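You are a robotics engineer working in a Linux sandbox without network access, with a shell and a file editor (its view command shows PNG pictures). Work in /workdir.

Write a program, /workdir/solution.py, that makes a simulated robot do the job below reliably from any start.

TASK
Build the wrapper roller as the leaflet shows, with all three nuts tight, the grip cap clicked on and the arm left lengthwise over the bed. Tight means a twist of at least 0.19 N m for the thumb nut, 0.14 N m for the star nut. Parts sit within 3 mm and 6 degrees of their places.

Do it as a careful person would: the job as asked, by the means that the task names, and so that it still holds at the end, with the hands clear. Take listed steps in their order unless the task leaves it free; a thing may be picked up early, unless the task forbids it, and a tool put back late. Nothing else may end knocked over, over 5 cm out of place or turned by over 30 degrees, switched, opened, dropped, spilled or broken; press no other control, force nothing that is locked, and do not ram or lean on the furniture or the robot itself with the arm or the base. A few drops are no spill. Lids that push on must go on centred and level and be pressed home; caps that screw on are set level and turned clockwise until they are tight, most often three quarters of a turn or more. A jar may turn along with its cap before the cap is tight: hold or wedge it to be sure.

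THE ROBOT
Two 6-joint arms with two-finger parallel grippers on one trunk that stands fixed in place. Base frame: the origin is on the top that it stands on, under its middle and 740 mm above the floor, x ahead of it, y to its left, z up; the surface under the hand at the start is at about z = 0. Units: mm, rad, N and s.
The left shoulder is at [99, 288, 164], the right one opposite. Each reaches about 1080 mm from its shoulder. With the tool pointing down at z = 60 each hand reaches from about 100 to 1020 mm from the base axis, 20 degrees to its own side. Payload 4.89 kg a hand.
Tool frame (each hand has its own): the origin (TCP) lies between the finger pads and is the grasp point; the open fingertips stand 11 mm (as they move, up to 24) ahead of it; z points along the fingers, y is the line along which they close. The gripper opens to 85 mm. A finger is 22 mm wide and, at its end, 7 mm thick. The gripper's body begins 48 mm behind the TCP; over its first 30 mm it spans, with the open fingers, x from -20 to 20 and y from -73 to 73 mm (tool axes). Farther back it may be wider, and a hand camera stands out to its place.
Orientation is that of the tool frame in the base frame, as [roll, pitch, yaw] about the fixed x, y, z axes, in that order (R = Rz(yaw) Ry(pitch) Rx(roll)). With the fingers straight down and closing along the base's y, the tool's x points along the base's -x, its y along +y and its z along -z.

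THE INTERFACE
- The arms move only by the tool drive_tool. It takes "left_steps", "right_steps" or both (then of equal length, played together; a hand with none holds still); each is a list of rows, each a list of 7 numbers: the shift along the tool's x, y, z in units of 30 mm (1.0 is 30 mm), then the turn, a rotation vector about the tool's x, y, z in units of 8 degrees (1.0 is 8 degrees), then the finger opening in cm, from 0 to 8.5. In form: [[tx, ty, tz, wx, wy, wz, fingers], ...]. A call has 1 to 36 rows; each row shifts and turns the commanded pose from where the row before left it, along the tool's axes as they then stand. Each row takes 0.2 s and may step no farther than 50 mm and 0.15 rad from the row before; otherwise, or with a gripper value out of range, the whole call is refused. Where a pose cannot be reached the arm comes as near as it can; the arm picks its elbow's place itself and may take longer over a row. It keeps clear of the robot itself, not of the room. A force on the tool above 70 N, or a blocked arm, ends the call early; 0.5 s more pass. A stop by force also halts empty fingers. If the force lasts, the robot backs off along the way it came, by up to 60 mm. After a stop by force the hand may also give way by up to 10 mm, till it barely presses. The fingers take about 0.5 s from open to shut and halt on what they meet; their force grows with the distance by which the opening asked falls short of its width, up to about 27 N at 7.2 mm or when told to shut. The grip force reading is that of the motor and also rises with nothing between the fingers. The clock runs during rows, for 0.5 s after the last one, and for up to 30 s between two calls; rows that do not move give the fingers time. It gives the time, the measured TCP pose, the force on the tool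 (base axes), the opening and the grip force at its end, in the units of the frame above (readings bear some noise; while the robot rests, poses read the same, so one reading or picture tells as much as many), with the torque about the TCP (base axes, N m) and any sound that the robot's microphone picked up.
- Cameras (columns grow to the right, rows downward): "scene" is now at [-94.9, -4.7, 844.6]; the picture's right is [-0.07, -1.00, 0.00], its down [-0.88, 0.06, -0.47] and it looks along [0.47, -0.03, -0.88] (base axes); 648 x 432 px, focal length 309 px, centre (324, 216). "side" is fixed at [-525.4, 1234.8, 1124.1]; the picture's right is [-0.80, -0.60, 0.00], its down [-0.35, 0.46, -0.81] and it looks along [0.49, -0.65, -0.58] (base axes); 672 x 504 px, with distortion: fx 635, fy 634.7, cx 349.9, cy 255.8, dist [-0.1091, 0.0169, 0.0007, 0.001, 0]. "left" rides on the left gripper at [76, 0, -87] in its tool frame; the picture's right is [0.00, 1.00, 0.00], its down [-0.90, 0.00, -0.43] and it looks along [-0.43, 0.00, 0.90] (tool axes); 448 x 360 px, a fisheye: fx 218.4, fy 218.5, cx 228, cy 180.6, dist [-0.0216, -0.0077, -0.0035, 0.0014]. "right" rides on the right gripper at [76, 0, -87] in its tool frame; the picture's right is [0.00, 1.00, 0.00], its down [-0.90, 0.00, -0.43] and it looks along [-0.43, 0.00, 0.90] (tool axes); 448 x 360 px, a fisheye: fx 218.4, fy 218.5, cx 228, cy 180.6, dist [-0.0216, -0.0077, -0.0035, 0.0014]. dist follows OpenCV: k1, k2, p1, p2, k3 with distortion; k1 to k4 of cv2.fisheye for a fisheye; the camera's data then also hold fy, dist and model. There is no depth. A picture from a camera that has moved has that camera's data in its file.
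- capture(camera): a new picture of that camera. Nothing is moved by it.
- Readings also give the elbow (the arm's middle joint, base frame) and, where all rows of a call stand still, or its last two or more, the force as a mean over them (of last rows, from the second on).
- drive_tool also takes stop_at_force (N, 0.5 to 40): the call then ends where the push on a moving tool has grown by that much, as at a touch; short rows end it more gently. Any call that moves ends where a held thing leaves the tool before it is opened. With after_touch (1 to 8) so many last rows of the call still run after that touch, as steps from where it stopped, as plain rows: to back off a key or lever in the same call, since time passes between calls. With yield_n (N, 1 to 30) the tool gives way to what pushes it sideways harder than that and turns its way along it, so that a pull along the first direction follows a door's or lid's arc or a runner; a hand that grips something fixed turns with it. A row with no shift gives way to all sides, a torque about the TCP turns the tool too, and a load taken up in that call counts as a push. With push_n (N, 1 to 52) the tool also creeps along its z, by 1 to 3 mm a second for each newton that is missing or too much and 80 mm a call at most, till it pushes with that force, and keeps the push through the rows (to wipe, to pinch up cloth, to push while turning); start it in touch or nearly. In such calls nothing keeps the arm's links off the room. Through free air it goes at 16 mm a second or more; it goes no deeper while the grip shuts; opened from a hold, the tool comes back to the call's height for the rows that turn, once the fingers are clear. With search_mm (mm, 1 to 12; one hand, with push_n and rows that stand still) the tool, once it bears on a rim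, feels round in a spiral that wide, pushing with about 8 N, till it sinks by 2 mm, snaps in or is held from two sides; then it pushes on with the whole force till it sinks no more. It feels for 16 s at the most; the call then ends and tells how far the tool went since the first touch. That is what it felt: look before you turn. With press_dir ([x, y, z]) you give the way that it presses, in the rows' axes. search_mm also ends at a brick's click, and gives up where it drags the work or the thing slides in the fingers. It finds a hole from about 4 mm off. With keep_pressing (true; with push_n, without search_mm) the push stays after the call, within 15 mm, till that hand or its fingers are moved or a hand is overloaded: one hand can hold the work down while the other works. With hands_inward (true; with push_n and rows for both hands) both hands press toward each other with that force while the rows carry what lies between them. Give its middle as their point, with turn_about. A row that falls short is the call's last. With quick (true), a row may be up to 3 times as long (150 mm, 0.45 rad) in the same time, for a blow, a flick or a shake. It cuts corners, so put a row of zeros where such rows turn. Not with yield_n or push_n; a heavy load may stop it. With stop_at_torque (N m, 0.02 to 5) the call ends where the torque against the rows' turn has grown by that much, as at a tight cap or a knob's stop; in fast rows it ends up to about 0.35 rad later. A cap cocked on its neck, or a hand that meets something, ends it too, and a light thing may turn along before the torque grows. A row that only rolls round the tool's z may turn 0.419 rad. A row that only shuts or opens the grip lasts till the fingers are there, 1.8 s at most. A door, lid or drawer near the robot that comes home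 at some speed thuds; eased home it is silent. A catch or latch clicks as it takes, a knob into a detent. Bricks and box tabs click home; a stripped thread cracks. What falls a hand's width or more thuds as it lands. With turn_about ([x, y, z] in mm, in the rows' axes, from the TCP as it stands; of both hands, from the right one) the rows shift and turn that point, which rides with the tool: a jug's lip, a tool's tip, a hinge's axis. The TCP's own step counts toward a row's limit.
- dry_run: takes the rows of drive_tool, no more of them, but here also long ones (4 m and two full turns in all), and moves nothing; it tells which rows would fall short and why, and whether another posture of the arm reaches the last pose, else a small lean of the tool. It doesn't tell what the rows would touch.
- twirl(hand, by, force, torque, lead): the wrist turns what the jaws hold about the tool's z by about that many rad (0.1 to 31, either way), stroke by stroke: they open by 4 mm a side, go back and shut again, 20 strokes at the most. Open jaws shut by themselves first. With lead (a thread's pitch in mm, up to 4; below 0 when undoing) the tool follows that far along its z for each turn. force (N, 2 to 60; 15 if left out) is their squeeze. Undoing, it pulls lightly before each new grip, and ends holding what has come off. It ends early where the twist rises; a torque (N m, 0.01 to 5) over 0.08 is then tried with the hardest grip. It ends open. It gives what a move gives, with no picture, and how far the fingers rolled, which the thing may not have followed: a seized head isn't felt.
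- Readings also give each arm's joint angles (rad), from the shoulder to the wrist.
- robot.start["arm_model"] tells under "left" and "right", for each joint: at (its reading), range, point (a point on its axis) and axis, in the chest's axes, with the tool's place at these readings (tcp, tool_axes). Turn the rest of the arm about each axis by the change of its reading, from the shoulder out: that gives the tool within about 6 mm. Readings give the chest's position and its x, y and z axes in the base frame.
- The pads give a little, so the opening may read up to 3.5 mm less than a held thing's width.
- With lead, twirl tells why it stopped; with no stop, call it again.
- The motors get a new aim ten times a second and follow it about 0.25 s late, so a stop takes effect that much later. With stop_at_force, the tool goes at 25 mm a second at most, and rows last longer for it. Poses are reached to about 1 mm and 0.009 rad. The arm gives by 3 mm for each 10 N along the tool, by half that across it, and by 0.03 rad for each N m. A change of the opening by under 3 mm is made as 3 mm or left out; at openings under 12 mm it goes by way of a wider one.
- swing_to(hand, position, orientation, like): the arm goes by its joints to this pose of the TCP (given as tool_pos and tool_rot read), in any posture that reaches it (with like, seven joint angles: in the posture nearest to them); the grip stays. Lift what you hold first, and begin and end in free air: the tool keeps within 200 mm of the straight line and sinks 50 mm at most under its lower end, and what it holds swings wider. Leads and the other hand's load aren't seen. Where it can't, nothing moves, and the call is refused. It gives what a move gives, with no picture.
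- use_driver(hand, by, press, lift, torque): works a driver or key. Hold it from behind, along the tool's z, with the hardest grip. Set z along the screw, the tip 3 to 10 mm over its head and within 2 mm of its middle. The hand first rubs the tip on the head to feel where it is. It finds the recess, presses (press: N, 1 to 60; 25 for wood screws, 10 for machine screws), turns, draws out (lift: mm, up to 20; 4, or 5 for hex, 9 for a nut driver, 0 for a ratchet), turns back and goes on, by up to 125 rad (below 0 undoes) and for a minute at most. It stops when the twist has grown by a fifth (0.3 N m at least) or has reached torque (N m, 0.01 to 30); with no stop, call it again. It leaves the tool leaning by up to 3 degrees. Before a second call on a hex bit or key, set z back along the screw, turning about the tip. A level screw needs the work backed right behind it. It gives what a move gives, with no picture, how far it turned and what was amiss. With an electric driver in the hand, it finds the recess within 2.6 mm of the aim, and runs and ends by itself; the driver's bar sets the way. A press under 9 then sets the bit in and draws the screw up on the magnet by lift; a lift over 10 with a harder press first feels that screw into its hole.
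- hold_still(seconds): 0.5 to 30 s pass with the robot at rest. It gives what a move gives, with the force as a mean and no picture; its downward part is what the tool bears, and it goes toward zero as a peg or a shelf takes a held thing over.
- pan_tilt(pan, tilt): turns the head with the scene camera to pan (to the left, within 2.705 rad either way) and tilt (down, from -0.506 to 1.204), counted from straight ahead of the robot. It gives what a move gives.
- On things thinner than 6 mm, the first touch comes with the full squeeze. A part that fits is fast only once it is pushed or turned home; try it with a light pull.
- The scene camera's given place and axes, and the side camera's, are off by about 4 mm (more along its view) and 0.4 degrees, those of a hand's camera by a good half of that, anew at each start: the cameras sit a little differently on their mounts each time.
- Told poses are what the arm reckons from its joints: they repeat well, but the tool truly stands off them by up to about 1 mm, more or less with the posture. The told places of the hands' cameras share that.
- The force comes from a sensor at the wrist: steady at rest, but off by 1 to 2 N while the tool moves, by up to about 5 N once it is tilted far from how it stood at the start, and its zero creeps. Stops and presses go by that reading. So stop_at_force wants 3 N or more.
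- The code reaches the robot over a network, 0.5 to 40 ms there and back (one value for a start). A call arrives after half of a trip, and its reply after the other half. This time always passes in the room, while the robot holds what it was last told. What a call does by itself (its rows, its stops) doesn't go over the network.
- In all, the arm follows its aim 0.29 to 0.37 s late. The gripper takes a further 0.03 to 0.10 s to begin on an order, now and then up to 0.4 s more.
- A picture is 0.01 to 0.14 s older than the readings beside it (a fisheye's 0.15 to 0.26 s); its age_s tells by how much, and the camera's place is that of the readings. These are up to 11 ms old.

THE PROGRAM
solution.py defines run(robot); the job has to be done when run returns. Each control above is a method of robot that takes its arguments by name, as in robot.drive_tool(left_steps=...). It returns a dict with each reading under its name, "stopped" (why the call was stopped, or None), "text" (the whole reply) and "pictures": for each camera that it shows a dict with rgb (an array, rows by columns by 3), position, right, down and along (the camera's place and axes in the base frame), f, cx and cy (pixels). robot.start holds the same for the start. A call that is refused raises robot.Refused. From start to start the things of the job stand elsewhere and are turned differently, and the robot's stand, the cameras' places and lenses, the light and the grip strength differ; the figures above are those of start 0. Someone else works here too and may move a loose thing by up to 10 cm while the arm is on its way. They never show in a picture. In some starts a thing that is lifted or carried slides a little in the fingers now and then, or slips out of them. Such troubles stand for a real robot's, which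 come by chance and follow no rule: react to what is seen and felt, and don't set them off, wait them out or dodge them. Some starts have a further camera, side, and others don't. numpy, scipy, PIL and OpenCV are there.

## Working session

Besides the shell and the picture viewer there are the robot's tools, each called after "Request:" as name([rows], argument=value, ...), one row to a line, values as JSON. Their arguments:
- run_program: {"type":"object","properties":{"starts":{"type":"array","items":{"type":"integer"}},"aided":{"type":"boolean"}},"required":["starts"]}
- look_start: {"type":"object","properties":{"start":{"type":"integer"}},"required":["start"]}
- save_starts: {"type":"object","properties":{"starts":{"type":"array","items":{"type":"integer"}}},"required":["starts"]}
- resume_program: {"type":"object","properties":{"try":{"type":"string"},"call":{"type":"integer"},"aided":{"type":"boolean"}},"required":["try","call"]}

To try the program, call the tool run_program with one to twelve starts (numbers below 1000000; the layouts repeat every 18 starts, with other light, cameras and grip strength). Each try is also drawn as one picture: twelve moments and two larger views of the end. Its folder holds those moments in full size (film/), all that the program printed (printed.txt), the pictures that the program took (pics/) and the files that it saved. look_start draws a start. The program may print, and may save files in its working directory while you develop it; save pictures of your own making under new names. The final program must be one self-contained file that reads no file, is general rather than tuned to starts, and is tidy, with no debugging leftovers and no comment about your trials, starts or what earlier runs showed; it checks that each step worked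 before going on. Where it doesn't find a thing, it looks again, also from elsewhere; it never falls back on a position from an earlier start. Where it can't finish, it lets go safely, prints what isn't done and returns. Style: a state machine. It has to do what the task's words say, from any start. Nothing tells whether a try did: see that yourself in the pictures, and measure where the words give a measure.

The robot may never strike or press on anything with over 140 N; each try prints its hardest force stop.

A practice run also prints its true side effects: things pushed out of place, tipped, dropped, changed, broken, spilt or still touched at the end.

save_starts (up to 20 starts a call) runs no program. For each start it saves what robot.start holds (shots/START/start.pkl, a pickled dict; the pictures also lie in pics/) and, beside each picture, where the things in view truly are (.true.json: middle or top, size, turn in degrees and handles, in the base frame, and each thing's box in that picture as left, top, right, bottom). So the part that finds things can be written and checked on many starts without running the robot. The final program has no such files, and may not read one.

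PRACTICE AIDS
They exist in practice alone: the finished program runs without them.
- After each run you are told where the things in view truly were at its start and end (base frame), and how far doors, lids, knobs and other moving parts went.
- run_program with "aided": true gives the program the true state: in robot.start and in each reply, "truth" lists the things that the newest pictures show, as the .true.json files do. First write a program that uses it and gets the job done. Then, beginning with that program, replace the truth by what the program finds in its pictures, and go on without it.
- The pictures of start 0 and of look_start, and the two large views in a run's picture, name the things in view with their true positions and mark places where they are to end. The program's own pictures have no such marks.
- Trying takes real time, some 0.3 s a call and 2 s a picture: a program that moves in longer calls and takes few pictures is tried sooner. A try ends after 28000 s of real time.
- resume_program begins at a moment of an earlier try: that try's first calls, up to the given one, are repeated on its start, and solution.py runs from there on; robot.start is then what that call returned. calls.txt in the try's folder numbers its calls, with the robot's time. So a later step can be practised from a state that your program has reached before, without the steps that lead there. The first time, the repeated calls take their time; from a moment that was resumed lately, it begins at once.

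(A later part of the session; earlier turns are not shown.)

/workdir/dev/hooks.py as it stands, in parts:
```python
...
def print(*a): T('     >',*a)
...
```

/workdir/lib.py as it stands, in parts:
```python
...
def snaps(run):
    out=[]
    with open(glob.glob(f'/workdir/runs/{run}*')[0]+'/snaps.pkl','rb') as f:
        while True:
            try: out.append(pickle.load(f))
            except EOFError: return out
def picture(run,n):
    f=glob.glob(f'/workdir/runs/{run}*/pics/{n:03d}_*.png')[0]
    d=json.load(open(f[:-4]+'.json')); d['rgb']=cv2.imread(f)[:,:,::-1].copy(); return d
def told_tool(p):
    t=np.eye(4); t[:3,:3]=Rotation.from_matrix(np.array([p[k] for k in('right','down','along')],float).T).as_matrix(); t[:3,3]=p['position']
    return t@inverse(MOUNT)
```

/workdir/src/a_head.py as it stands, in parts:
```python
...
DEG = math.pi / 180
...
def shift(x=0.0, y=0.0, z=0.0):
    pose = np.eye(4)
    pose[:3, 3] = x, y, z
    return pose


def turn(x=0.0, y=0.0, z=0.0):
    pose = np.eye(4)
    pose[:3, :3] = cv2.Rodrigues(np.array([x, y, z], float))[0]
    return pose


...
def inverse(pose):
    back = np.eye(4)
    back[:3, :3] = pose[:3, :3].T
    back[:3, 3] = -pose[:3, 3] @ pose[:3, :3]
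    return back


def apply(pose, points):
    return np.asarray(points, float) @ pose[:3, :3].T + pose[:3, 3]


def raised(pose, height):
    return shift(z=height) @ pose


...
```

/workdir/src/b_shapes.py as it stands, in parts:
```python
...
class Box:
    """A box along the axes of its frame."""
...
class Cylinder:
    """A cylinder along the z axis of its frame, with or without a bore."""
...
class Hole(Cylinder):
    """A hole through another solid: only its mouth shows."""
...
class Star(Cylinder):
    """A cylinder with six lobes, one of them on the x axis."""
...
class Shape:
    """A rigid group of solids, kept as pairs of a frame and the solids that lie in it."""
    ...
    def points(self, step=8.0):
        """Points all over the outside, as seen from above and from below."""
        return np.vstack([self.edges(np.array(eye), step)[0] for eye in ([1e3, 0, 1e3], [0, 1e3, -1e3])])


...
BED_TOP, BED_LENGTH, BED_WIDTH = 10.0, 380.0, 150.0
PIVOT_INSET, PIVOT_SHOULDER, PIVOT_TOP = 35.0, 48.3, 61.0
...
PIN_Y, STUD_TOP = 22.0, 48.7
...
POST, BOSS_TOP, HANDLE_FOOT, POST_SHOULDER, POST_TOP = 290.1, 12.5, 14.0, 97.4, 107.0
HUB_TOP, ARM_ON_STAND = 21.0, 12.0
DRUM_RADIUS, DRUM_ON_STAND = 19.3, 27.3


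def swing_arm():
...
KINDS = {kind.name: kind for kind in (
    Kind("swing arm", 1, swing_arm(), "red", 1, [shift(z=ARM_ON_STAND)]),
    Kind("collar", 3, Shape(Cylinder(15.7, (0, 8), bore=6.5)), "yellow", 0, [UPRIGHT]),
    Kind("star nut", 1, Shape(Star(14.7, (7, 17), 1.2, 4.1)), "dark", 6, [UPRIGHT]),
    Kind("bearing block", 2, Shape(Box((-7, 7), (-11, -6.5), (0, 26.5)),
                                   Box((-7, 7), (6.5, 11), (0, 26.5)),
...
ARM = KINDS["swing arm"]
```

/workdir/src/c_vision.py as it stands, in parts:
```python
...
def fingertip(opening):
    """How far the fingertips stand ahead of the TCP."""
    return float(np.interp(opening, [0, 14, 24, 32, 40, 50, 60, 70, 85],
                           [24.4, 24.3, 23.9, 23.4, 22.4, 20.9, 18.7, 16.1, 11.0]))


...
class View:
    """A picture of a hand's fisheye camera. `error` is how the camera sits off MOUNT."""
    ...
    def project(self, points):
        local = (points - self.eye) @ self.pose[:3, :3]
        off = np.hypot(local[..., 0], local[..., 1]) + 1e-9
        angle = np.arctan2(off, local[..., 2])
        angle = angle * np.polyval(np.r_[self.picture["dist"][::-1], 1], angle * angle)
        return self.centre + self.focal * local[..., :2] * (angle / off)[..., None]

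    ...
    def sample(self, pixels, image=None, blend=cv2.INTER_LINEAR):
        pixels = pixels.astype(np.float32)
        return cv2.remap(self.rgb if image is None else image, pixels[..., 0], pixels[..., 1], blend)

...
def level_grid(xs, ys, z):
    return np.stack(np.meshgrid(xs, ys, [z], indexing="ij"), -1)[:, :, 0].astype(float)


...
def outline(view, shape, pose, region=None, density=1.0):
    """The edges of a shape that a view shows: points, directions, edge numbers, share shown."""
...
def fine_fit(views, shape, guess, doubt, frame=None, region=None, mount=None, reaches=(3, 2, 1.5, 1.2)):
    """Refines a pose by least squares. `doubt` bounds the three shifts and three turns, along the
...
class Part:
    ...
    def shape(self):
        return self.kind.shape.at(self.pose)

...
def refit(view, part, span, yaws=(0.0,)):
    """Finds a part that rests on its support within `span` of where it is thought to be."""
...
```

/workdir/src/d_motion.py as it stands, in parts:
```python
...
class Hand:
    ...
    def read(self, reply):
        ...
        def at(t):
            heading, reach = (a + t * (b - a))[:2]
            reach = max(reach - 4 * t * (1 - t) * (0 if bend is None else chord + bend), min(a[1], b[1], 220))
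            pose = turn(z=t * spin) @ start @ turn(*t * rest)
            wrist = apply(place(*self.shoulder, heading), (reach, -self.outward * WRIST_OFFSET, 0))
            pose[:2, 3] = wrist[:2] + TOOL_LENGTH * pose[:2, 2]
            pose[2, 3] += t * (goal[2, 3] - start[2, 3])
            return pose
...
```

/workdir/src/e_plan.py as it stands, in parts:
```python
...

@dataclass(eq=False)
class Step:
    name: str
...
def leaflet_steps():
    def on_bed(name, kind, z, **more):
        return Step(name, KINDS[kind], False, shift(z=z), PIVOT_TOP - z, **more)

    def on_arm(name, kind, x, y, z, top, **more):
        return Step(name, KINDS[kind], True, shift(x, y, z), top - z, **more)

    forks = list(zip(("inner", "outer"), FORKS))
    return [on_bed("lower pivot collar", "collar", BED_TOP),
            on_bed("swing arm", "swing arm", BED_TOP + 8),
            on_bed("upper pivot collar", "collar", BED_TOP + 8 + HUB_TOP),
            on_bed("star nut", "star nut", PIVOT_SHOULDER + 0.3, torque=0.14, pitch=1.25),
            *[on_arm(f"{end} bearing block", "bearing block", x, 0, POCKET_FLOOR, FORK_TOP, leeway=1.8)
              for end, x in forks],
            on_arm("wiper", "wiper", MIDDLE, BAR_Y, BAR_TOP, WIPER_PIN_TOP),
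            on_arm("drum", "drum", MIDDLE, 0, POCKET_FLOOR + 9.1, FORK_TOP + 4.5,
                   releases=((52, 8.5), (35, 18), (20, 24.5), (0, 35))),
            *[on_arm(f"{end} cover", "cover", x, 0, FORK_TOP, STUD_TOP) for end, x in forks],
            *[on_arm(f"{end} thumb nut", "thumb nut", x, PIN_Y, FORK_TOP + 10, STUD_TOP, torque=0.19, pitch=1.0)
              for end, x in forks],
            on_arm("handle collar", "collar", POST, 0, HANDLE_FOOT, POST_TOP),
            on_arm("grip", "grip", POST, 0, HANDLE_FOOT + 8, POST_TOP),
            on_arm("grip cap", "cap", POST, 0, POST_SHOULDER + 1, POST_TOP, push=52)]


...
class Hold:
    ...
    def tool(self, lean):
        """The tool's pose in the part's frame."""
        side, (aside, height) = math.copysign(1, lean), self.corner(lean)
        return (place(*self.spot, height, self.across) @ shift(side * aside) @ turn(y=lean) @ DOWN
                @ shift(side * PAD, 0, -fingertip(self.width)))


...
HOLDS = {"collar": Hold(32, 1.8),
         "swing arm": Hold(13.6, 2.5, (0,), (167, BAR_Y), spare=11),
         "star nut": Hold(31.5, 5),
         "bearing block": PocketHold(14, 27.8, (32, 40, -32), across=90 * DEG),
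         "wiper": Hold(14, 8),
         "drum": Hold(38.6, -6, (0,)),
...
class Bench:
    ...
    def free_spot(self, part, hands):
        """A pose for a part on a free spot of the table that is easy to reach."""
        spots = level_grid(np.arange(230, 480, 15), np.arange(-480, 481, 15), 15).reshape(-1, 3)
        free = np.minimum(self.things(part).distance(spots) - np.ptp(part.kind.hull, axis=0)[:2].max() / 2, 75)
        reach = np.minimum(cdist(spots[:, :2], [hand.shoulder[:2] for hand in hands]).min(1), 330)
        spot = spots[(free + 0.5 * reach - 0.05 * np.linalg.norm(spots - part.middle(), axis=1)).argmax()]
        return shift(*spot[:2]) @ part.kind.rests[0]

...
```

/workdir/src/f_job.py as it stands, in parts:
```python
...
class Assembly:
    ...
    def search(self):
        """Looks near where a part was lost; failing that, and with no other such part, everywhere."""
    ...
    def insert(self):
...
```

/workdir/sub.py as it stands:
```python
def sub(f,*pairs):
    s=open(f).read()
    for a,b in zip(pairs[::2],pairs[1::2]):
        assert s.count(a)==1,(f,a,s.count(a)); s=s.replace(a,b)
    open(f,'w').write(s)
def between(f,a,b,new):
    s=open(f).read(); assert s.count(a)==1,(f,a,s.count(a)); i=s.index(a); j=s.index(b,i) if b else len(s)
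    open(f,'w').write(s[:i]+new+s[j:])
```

```bash
cd /workdir && ls runs/029_start23/pics | head -8; cat >> lib.py <<'E'
def capture_at(run,call):
    run=glob.glob(f'/workdir/runs/{run}*')[0]
    fs=sorted((f for f in glob.glob(run+'/pics/*.png') if 'left' in f.split('/')[-1] or 'right' in f.split('/')[-1]),key=lambda f:int(f.split('/')[-1].split('_')[0]))
    caps=[int(l.split()[0]) for l in open(run+'/calls.txt') if l.split()[-1]=='capture']
    f=dict(zip(caps[::-1],fs[::-1]))[call]
    d=json.load(open(f[:-4]+'.json')); d['rgb']=cv2.imread(f)[:,:,::-1].copy(); d['side']=int('right' in f.split('/')[-1]); return d
def captures(run):
    return [int(l.split()[0]) for l in open(glob.glob(f'/workdir/runs/{run}*')[0]+'/calls.txt') if l.split()[-1]=='capture']
def view_at(run,call,d,opening=85):
    p=capture_at(run,call); return View(p,told_tool(p),opening,d['hands'][p['side']][0])
def overlay(view,shape,pose,region=None,size=160,least=40,text=''):
    pts=outline(view,shape,pose,region,density=0.8)[0]
    if len(pts)<3: pts=shape.at(pose).points()
    px=view.project(pts); c=(px.min(0)+px.max(0))/2; h=min(max(np.ptp(px,axis=0).max()/2*1.25,least),220); k=size/h
    M=np.array([[k,0,size-k*c[0]],[0,k,size-k*c[1]]])
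    im=cv2.warpAffine(view.picture['rgb'][:,:,::-1],M,(2*size,2*size),flags=cv2.INTER_CUBIC)
    for p in px@M[:,:2].T+M[:,2]: cv2.circle(im,(int(p[0]*8),int(p[1]*8)),4,(0,255,0),-1,cv2.LINE_AA,3)
    cv2.putText(im,text,(4,16),0,0.5,(0,255,255),1)
    return im
def sheet(ims,n=4):
    ims=list(ims)
    while len(ims)%n: ims.append(ims[0]*0)
    cv2.imwrite('/workdir/v/a.png',np.vstack([np.hstack(ims[i:i+n]) for i in range(0,len(ims),n)]))
E
cat > t3.py <<'E'
from lib import *
for run in ('029_start19','029_start20','029_start21','029_start23','029_start24'):
    for d in snaps(run):
        if d['state']=='INSERT':
            k=KINDS[d['part'][0]]; hold=HOLDS[k.name]
            if k is ARM: continue
            v=view_at(run,d['n']+1,d,hold.width-0.5); held=d['held']
            held=shift(y=-apply(held,(*hold.spot,hold.floor))[1])@held
            frame=v.tool@shift(z=fingertip(hold.width)-6); out=[]
            f=fine_fit([v],k.shape,v.tool@held,[2,0.1,0.002,0,0,0.02],frame); out.append(f'{f.quality:.2f} x{(inverse(v.tool)@f.pose-held)[0,3]:5.1f}')
            for s in (0,3.5,7):
                f=fine_fit([v],k.shape,v.tool@shift(z=s)@held,[0.1,0.1,2,0,0,0.02],frame); e=(inverse(v.tool)@f.pose-held)[:3,3]
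                out.append(f'{f.quality:.2f} x{e[0]:4.1f} z{e[2]:4.1f}')
            print(run[-2:],d['n'],k.name[:7].ljust(7),' | '.join(out))
E
python3 t3.py
```

```text
000_left.json
000_left.png
000_right.json
000_right.png
000_scene.json
000_scene.png
000_side.json
000_side.png
19 83 collar  0.59 x -0.1 | 0.58 x-0.0 z-0.0 | 0.59 x-0.0 z 0.1 | 0.38 x 0.0 z 7.6
19 128 collar  0.57 x -0.1 | 0.56 x-0.0 z 0.3 | 0.56 x-0.0 z 0.4 | 0.36 x 0.0 z 7.5
19 145 star nu 0.59 x  0.1 | 0.59 x 0.0 z 0.1 | 0.58 x-0.0 z 0.2 | 0.03 x-0.0 z 6.7
19 195 bearing 0.52 x  0.7 | 0.53 x 0.0 z 1.4 | 0.46 x-0.0 z 3.5 | 0.30 x-0.0 z 7.1
19 210 bearing 0.48 x -0.3 | 0.46 x-0.0 z-0.4 | 0.42 x-0.0 z 1.8 | 0.32 x 0.0 z 8.3
19 225 wiper   0.73 x -0.0 | 0.73 x 0.0 z-0.3 | 0.73 x-0.0 z-0.1 | 0.73 x-0.0 z 0.1
19 241 drum    0.28 x -0.8 | 0.52 x 0.0 z-4.0 | 0.30 x 0.0 z 3.9 | 0.30 x 0.0 z 5.2
19 258 cover   0.65 x -0.2 | 0.64 x-0.0 z-0.2 | 0.64 x-0.0 z-0.1 | 0.29 x 0.0 z 9.3
19 297 cover   0.81 x  0.0 | 0.81 x-0.0 z 0.0 | 0.81 x-0.0 z 0.1 | 0.32 x 0.0 z 9.7
19 361 thumb n 0.64 x -0.6 | 0.65 x-0.0 z-0.8 | 0.65 x-0.0 z-0.7 | 0.36 x 0.0 z 8.3
19 412 thumb n 0.54 x -1.3 | 0.51 x-0.0 z-1.5 | 0.26 x 0.0 z 6.4 | 0.26 x 0.0 z 7.6
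19 483 collar  0.69 x  0.1 | 0.69 x 0.0 z 0.2 | 0.69 x-0.0 z 0.2 | 0.15 x-0.0 z 5.0
19 501 grip    0.69 x  0.6 | 0.68 x 0.0 z 0.7 | 0.68 x 0.0 z 0.8 | 0.68 x 0.0 z 0.9
19 521 cap     0.62 x -0.0 | 0.62 x 0.0 z-0.1 | 0.62 x-0.0 z 0.1 | 0.13 x-0.0 z 5.8
20 88 collar  0.69 x  0.1 | 0.69 x-0.0 z 0.1 | 0.68 x-0.0 z 0.2 | 0.34 x 0.0 z 7.7
20 134 collar  0.55 x -0.2 | 0.56 x 0.0 z-0.4 | 0.56 x-0.0 z-0.3 | 0.32 x 0.0 z 7.4
20 150 star nu 0.70 x  0.1 | 0.70 x 0.0 z-0.0 | 0.70 x 0.0 z 0.0 | 0.11 x 0.0 z 8.5
20 199 bearing 0.52 x  0.3 | 0.52 x-0.0 z 0.4 | 0.54 x-0.0 z 1.7 | 0.35 x 0.0 z 8.8
20 216 bearing 0.56 x  0.2 | 0.57 x 0.0 z 0.4 | 0.55 x-0.0 z 0.9 | 0.31 x-0.0 z 6.2
21 85 collar  0.69 x -0.2 | 0.68 x-0.0 z-0.3 | 0.68 x-0.0 z-0.2 | 0.37 x 0.0 z 7.4
21 128 collar  0.72 x  0.1 | 0.71 x 0.0 z 0.2 | 0.72 x-0.0 z 0.2 | 0.36 x-0.0 z 3.9
21 145 star nu 0.80 x  0.1 | 0.80 x-0.0 z 0.1 | 0.80 x-0.0 z 0.2 | 0.18 x-0.0 z 6.2
21 194 bearing 0.62 x -0.7 | 0.62 x-0.0 z-1.4 | 0.46 x-0.0 z 1.2 | 0.21 x 0.0 z 7.4
21 209 bearing 0.62 x  0.2 | 0.61 x 0.0 z 0.3 | 0.60 x-0.0 z 0.5 | 0.41 x 0.0 z 8.9
21 227 wiper   0.84 x -0.1 | 0.83 x-0.0 z-0.1 | 0.83 x-0.0 z-0.1 | 0.83 x-0.0 z 0.0
21 242 drum    0.58 x  0.0 | 0.72 x-0.0 z-2.5 | 0.72 x-0.0 z-2.4 | 0.71 x-0.0 z-2.3
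21 258 cover   0.75 x -0.1 | 0.74 x-0.0 z-0.1 | 0.74 x-0.0 z-0.0 | 0.28 x 0.0 z 9.8
21 276 cover   0.83 x -0.1 | 0.83 x 0.0 z-0.2 | 0.83 x-0.0 z-0.2 | 0.26 x 0.0 z 9.4
21 292 thumb n 0.65 x  0.2 | 0.65 x-0.0 z 0.3 | 0.65 x-0.0 z 0.3 | 0.39 x 0.0 z 9.6
21 340 thumb n 0.52 x -0.5 | 0.52 x-0.0 z-0.5 | 0.51 x-0.0 z-0.4 | 0.27 x 0.0 z 9.2
21 410 collar  0.65 x -0.0 | 0.64 x-0.0 z-0.0 | 0.65 x-0.0 z 0.0 | 0.65 x-0.0 z 0.1
21 426 grip    0.66 x  0.3 | 0.66 x 0.0 z 0.4 | 0.66 x-0.0 z 0.4 | 0.66 x-0.0 z 0.5
21 445 cap     0.70 x -0.0 | 0.70 x 0.0 z-0.0 | 0.70 x-0.0 z 0.0 | 0.42 x 0.0 z11.3
23 86 collar  0.75 x  0.0 | 0.75 x 0.0 z-0.0 | 0.75 x 0.0 z 0.0 | 0.35 x 0.0 z 8.1
23 129 collar  0.65 x -0.2 | 0.65 x-0.0 z-0.3 | 0.64 x-0.0 z-0.2 | 0.33 x 0.0 z 7.6
23 177 collar  0.74 x -0.0 | 0.75 x 0.0 z-0.1 | 0.75 x 0.0 z-0.1 | 0.40 x 0.0 z 7.9
23 194 star nu 0.66 x  0.1 | 0.66 x 0.0 z 0.0 | 0.66 x 0.0 z 0.1 | 0.15 x 0.0 z 7.8
23 243 bearing 0.45 x  0.5 | 0.46 x-0.0 z 0.6 | 0.46 x-0.0 z 1.8 | 0.22 x-0.0 z 6.1
23 260 bearing 0.62 x  0.0 | 0.62 x-0.0 z 0.1 | 0.62 x 0.0 z 4.3 | 0.62 x-0.0 z 4.4
23 312 bearing 0.46 x -0.1 | 0.46 x-0.0 z-0.1 | 0.57 x-0.0 z 1.9 | 0.45 x 0.0 z 8.5
23 343 wiper   0.91 x  0.1 | 0.90 x 0.0 z 0.2 | 0.90 x-0.0 z 0.7 | 0.87 x-0.0 z 1.3
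23 359 drum    0.58 x -0.1 | 0.71 x-0.1 z-2.5 | 0.70 x-0.1 z-2.3 | 0.67 x-0.1 z-2.1
23 376 cover   0.73 x -0.1 | 0.75 x 0.0 z-0.2 | 0.75 x 0.0 z-0.2 | 0.31 x 0.0 z10.1
23 392 cover   0.83 x -0.0 | 0.83 x 0.0 z-0.0 | 0.83 x-0.0 z 0.0 | 0.34 x 0.0 z 9.7
23 408 thumb n 0.59 x -0.1 | 0.59 x 0.0 z-0.1 | 0.59 x-0.0 z 0.0 | 0.34 x 0.0 z 9.3
23 459 thumb n 0.49 x -0.7 | 0.52 x-0.0 z-0.7 | 0.50 x-0.0 z-0.6 | 0.26 x 0.0 z 8.8
24 88 collar  0.65 x -0.2 | 0.67 x 0.0 z-0.5 | 0.49 x-0.0 z 3.7 | 0.49 x-0.0 z 3.8
24 136 collar  0.70 x -0.0 | 0.70 x 0.0 z-0.1 | 0.70 x 0.0 z-0.1 | 0.35 x 0.0 z 7.9
24 153 star nu 0.70 x  0.1 | 0.70 x 0.0 z 0.0 | 0.70 x-0.0 z 0.1 | 0.09 x 0.0 z10.3
24 202 bearing 0.46 x -0.0 | 0.46 x-0.0 z 0.0 | 0.46 x-0.0 z 0.1 | 0.27 x 0.0 z 8.3
24 221 bearing 0.46 x  1.0 | 0.46 x 0.0 z 1.1 | 0.56 x-0.0 z 2.7 | 0.46 x 0.0 z10.1
24 237 wiper   0.82 x -0.2 | 0.84 x-0.0 z-0.5 | 0.84 x-0.0 z-0.4 | 0.83 x-0.0 z-0.3
24 264 drum    0.56 x -1.1 | 0.64 x-0.0 z-2.4 | 0.64 x-0.0 z-2.1 | 0.63 x-0.0 z-1.9
```

```bash
cd /workdir && cat > t3.py <<'E'
from lib import *
ims=[]
for run,n in (('029_start23',260),('029_start23',312),('029_start24',221),('029_start21',242)):
    d=[d for d in snaps(run) if d['state']=='INSERT' and d['n']==n][0]
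    k=KINDS[d['part'][0]]; hold=HOLDS[k.name]; held=d['held']
    held=shift(y=-apply(held,(*hold.spot,hold.floor))[1])@held
    caps=captures(run); i=caps.index(n+1)
    for c,s in ((caps[i-1],0),(n+1,0),(n+1,{260:4.3,312:1.9,221:2.7,242:-2.4}[n])):
        v=view_at(run,c,d,hold.width-0.5)
        ims.append(overlay(v,k.shape,v.tool@shift(z=s)@held,least=25,text=f'{run[-2:]} {c} s={s}',size=150))
sheet(np.array(ims).reshape(4,3,300,300,3).transpose(1,0,2,3,4).reshape(12,300,300,3),4)
E
python3 t3.py
```

```text
(no output)
```

View /workdir/v/a.png

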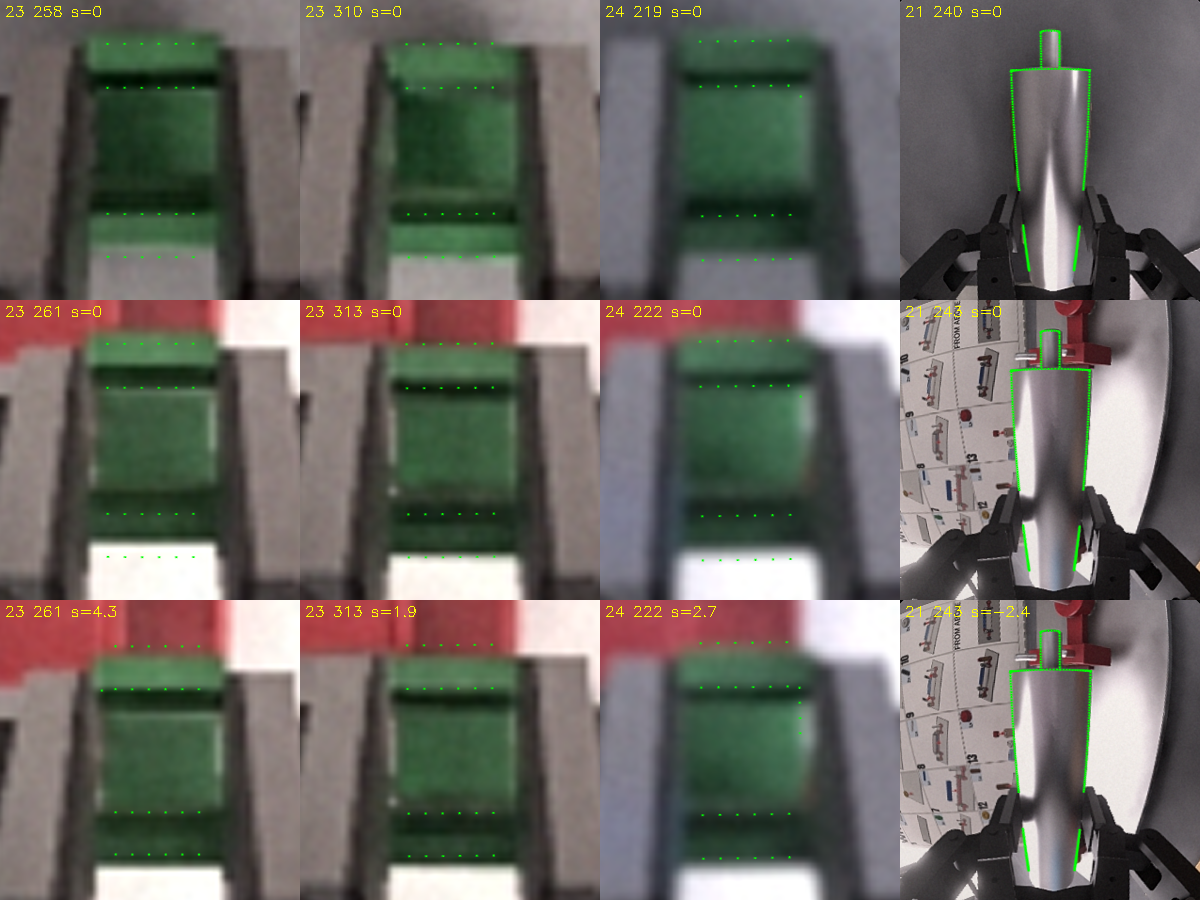

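```bash
cd /workdir && cp -r src src_bak_029 && python3 - <<'E'
exec(open('sub.py').read())
f='src/b_shapes.py'
between(f,'@dataclass(eq=False)\nclass Kind:',None,'''UP, SIDE, EDGE, OVER = (0, 0, 1), (1, 0, 0), (0, 1, 0), (0, 0, -1)    # directions in a part
ASKEW = (0.66, 0, 0.75)            # of a nut that lies on the rims of its hub and its wheel


@dataclass(eq=False)
class Kind:
    """A kind of part: what it looks like and how it may lie."""
    name: str
    shape: Shape
    colour: str
    fold: int                      # it looks alike this many times in a turn about z; 0 if round
    flips: bool = False            # whether it looks alike upside down
    ups: tuple = (UP,)             # which of its directions may point up after a fall
    stand: float = 0.0             # how high it lies at first
    hull: np.ndarray = field(init=False)

    def __post_init__(self):
        self.hull = self.shape.points()

    def middle(self):
        return (self.hull.min(0) + self.hull.max(0)) / 2

    def rest(self, up=UP):
        """Its pose on the table when one of its directions points up."""
        axis = np.cross(up, UP) if any(up[:2]) else np.array(EDGE)
        pose = turn(*math.acos(up[2]) * axis / np.linalg.norm(axis))
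        return raised(pose, -apply(pose, self.hull)[:, 2].min())

    def turns(self):
        """The turns about its z axis after which it looks alike."""
        return [turn(z=yaw * DEG) for yaw in np.arange(0, 360, 360 / (self.fold or 24))]


PLATE = Shape(Box((-PIVOT_INSET, BED_LENGTH - PIVOT_INSET), (-BED_WIDTH / 2, BED_WIDTH / 2),
                  (0, BED_TOP)))
PIVOT = Shape(Cylinder(5.9, (BED_TOP - 2, PIVOT_SHOULDER)), Cylinder(3.8, (46, PIVOT_TOP)))
LEAFLET = Shape(Box((0, 2), (-210, 210), (0, 303))).at(turn(y=30 * DEG))
KINDS = {kind.name: kind for kind in (
    Kind("swing arm", swing_arm(), "red", 1, stand=12.0),
    Kind("collar", Shape(Cylinder(15.7, (0, 8), bore=6.5)), "yellow", 0, True, (UP, SIDE)),
    Kind("star nut", Shape(Star(14.7, (7, 17), 1.2, 4.1), Cylinder(7, (0, 8), bore=4.1)),
         "dark", 6, False, (UP, SIDE, OVER, ASKEW)),
    Kind("bearing block", Shape(Box((-7, 7), (-11, -6.5), (0, 26.5)), Box((-7, 7), (6.5, 11), (0, 26.5)),
                                Box((-7, 7), (-6.5, 6.5), (0, 4.6))), "green", 2, False, (UP, SIDE, EDGE, OVER)),
    Kind("wiper", Shape(Box((-64.8, 64.8), (-7, 7), (0, 26)), *[Hole(3.6, (0, 26), (x, 0)) for x in (-40, 40)]),
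         "blue", 2, True, (UP, EDGE)),
    Kind("drum", Shape(Cylinder(19.2, (-79.6, 79.6)), Cylinder(4.5, (-99, 99))).at(turn(y=90 * DEG)),
         "grey", 2, stand=8.1),
    Kind("cover", Shape(Box((-7.7, 7.7), (-32, 32), (0, 10)), *[Hole(3.4, (0, 10), (0, y)) for y in (-PIN_Y, PIN_Y)]),
         "dark", 2, True, (UP, SIDE)),
    Kind("thumb nut", Shape(Cylinder(12.8, (6, 15), bore=3.1), Cylinder(6, (0, 7), bore=3.1)),
         "grey", 0, False, (UP, SIDE, OVER, ASKEW)),
    Kind("grip", Shape(Cylinder(15.8, (0, 75), bore=6.5)), "brown", 0, True, (UP, SIDE)),
    Kind("cap", Shape(Cylinder(11.9, (0, 11.6)), Hole(3.2, (0, 0))), "red", 0, False, (UP, SIDE, OVER)),
)}
ARM = KINDS["swing arm"]
''')
sub(f,'HUB_TOP, ARM_ON_STAND = 21.0, 12.0\nDRUM_RADIUS, DRUM_ON_STAND = 19.3, 27.3\n','HUB_TOP = 21.5\n')
E
grep -n "DRUM_RADIUS\|ON_STAND\|\.rests\|UPRIGHT\|\.count\b\|alike_yaws" src/*.py | cut -c1-170
cat > t3.py <<'E'
from lib import *
for run in ('029_start19','029_start20','029_start21','029_start23','029_start24'):
    for d in snaps(run):
        if d['state']=='INSERT' and d['part'][0] in('bearing block',):
            k=KINDS[d['part'][0]]; hold=HOLDS[k.name]
            caps=captures(run); i=caps.index(d['n']+1)
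            look,grip,hover=[view_at(run,c,d,o) for c,o in zip(caps[i-2:i+1],(30,13.9,13.9))]
            seen=refit(look,Part(k,d['part'][1]),5,np.arange(-1,2)*3*DEG)
            held=inverse(grip.tool)@seen.pose; held=shift(y=-apply(held,(*hold.spot,hold.floor))[1])@held
            out=[f'look {seen.score:.2f}']
            for v in (grip,hover):
                P=v.tool@held; frame=P@shift(z=20)
                for s in (-1,0,1):
                    f=fine_fit([v],k.shape,P@shift(y=s),[0.1,2,0.002,0,0,0.02],frame); out.append(f'{f.quality:.2f} {(inverse(P)@f.pose)[1,3]:4.1f}')
                out.append('||')
            print(run[-2:],d['n'],' | '.join(out))
E
sed -i 's/kind.rests\[0\]/kind.rest()/' src/e_plan.py; python3 t3.py
```

```text
src/d_motion.py:61:    for count in itertools.count(1):
src/e_plan.py:96:def alike_yaws(kind):
src/e_plan.py:145:        return shift(*spot[:2]) @ part.kind.rests[0]
src/e_plan.py:199:    poses = [part.pose @ turn(z=yaw) for yaw in alike_yaws(part.kind)]
src/e_plan.py:208:    for yaw in alike_yaws(step.kind):
src/f_job.py:117:        found = distinct([part for kind in kinds for part in find_parts(views, kind, kind.rests, new)])
19 195 look 0.74 | 0.67  0.1 | 0.67  0.1 | 0.67  0.1 | || | 0.72 -1.7 | 0.62 -0.1 | 0.62 -0.0 | ||
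19 210 look 0.68 | 0.57 -0.3 | 0.57 -0.3 | 0.58 -0.3 | || | 0.47 -0.9 | 0.48 -0.8 | 0.52 -0.5 | ||
20 199 look 0.61 | 0.44  0.7 | 0.43  0.7 | 0.47  0.9 | || | 0.50 -0.2 | 0.45  0.2 | 0.46  0.4 | ||
20 216 look 0.65 | 0.60 -0.5 | 0.57  0.9 | 0.57  0.9 | || | 0.47  0.7 | 0.47  0.7 | 0.47  0.8 | ||
21 194 look 0.66 | 0.48 -0.8 | 0.48 -0.8 | 0.48  0.7 | || | 0.66  0.7 | 0.66  0.7 | 0.66  0.7 | ||
21 209 look 0.60 | 0.59 -1.1 | 0.56  0.3 | 0.55  0.3 | || | 0.51 -1.1 | 0.51 -1.0 | 0.46  0.4 | ||
23 243 look 0.72 | 0.62 -1.0 | 0.61 -1.0 | 0.67  0.9 | || | 0.47 -1.0 | 0.36 -0.2 | 0.69  0.6 | ||
23 260 look 0.69 | 0.59 -0.2 | 0.59 -0.2 | 0.59 -0.2 | || | 0.41 -1.3 | 0.66 -0.3 | 0.66 -0.3 | ||
23 312 look 0.64 | 0.41 -1.1 | 0.53  0.2 | 0.53  0.2 | || | 0.37 -0.8 | 0.53  0.2 | 0.53  0.2 | ||
24 202 look 0.67 | 0.39 -1.0 | 0.42  0.3 | 0.42  0.3 | || | 0.37 -0.8 | 0.35 -0.7 | 0.33 -0.7 | ||
24 221 look 0.63 | 0.65 -0.3 | 0.65 -0.3 | 0.65 -0.3 | || | 0.39 -1.2 | 0.54 -0.2 | 0.53 -0.2 | ||
```

```bash
cd /workdir && cat > offs.py <<'E'
import sys,glob,re,numpy as np
np.set_printoptions(suppress=True,precision=1,linewidth=200)
R={}
for run in sorted(d for a in sys.argv[1:] for d in glob.glob(f'runs/{a}*')):
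    q=0
    for l in open(run+'/trace.txt'):
        if '=====' in l: step=l.split('=====')[1].strip()
        m=re.search(r'shows_seated q=([\d.]+)',l)
        if m: q=float(m[1])
        if 'off seat' in l: R.setdefault(step,[]).append([float(x) for x in l.split('[')[1].strip(']\n').split()][:3]+[q*10])
for k,v in R.items():
    v=np.array(v); print(k[:22].ljust(22),len(v),'mean',v.mean(0)[:3],'max',abs(v).max(0)[:3],'qmin',v[:,3].min()/10)
E
python3 offs.py 029; grep -h "===== 7" -A32 runs/029_start{19,21,23}/trace.txt | grep -E "off seat|check_hold" | cut -c1-150; python3 - <<'E'
import sys; sys.path.insert(0,'/workdir')
from lib import *
S=snaps('029_start23'); d=[d for d in S if d['state']=='CALIBRATE'][0]; arm=d['loose'][0][1]; e=[d for d in S if d['n']>=650][0]
drum=[p for p in [d for d in S if d['state']=='FIND'][0]['loose'] if p[0]=='drum'][0][1]
caps=[c for c in captures('029_start23') if 650<c<689]; V=[view_at('029_start23',c,e) for c in caps]
ims=[]
for P,xs in ((arm,(-40,340)),(drum,(-190,190))):
    g=apply(P*np.array([[1]*4,[1]*4,[1,1,1,0],[1]*4]),level_grid(np.arange(*xs,0.5),np.arange(-60,60,0.5),10).reshape(-1,3)).reshape(760,240,3)
    for v in sorted(V,key=lambda v:np.linalg.norm(v.eye-g[380,120]))[:2]: ims.append(v.sample(v.project(g)).astype(np.uint8)[:,:,::-1].transpose(1,0,2))
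sheet(ims,2)
E
```

```text
0 lower pivot collar   5 mean [-0.2 -0.2  0.3] max [0.5 1.1 0.8] qmin 0.68
1 swing arm            5 mean [-1.8 -0.6  0.2] max [3.8 1.2 0.8] qmin 0.55
2 upper pivot collar   5 mean [ 0.2 -0.2 -0. ] max [1.1 1.2 0.2] qmin 0.51
3 star nut             5 mean [-0.4 -0.2  0.4] max [0.8 0.7 0.6] qmin 0.67
4 inner bearing block  5 mean [-0.   0.2  0.1] max [0.3 1.1 0.2] qmin 0.67
5 outer bearing block  5 mean [0.2 0.2 0.2] max [0.4 0.7 0.3] qmin 0.64
6 wiper                4 mean [-0.1  0.   0.4] max [0.8 0.4 0.7] qmin 0.86
7 drum                 4 mean [0.5 0.4 0.2] max [1.9 1.1 0.6] qmin 0.76
8 inner cover          3 mean [-0.2  0.1  0.3] max [0.4 0.4 0.6] qmin 0.63
9 outer cover          3 mean [-0.5  0.2  0. ] max [0.8 0.6 0.4] qmin 0.73
10 inner thumb nut     3 mean [ 0.1  0.6 -0.2] max [0.5 1.  0.2] qmin 0.53
11 outer thumb nut     3 mean [-0.3 -0.   0.1] max [0.5 0.2 0.3] qmin 0.72
12 handle collar       2 mean [ 0.9 -0.4  0.5] max [0.9 0.5 0.5] qmin 0.59
13 grip                2 mean [-0.5 -0.2 -0.2] max [0.8 0.5 0.4] qmin 0.66
14 grip cap            2 mean [-0.3 -0.2  0.2] max [0.5 0.4 0.3] qmin 0.7
242   514    fit 58 check_hold q=0.54 seen=0.73 d= [-0.81  0.58 -0.   -0.    0.    1.33] at [ 322.25 -115.39   83.4 ] 93.8
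247   524      > off seat [ -0.86  -0.33   0.08   0.61  -0.   179.91]
243   508    fit 59 check_hold q=0.59 seen=0.74 d= [ 0.01 -0.08  0.   -0.   -0.    0.38] at [359.27 -54.4   83.03] 87.3
248   518      > off seat [  0.79   1.05   0.56  -0.07  -0.   179.6 ]
360   744    fit 67 check_hold q=0.51 seen=0.74 d= [ 0.01 -0.12 -0.   -0.    0.    0.16] at [370.84 -10.13  84.39] 92.5
365   754      > off seat [   0.27    1.05   -0.17   -0.34   -0.   -179.88]
```

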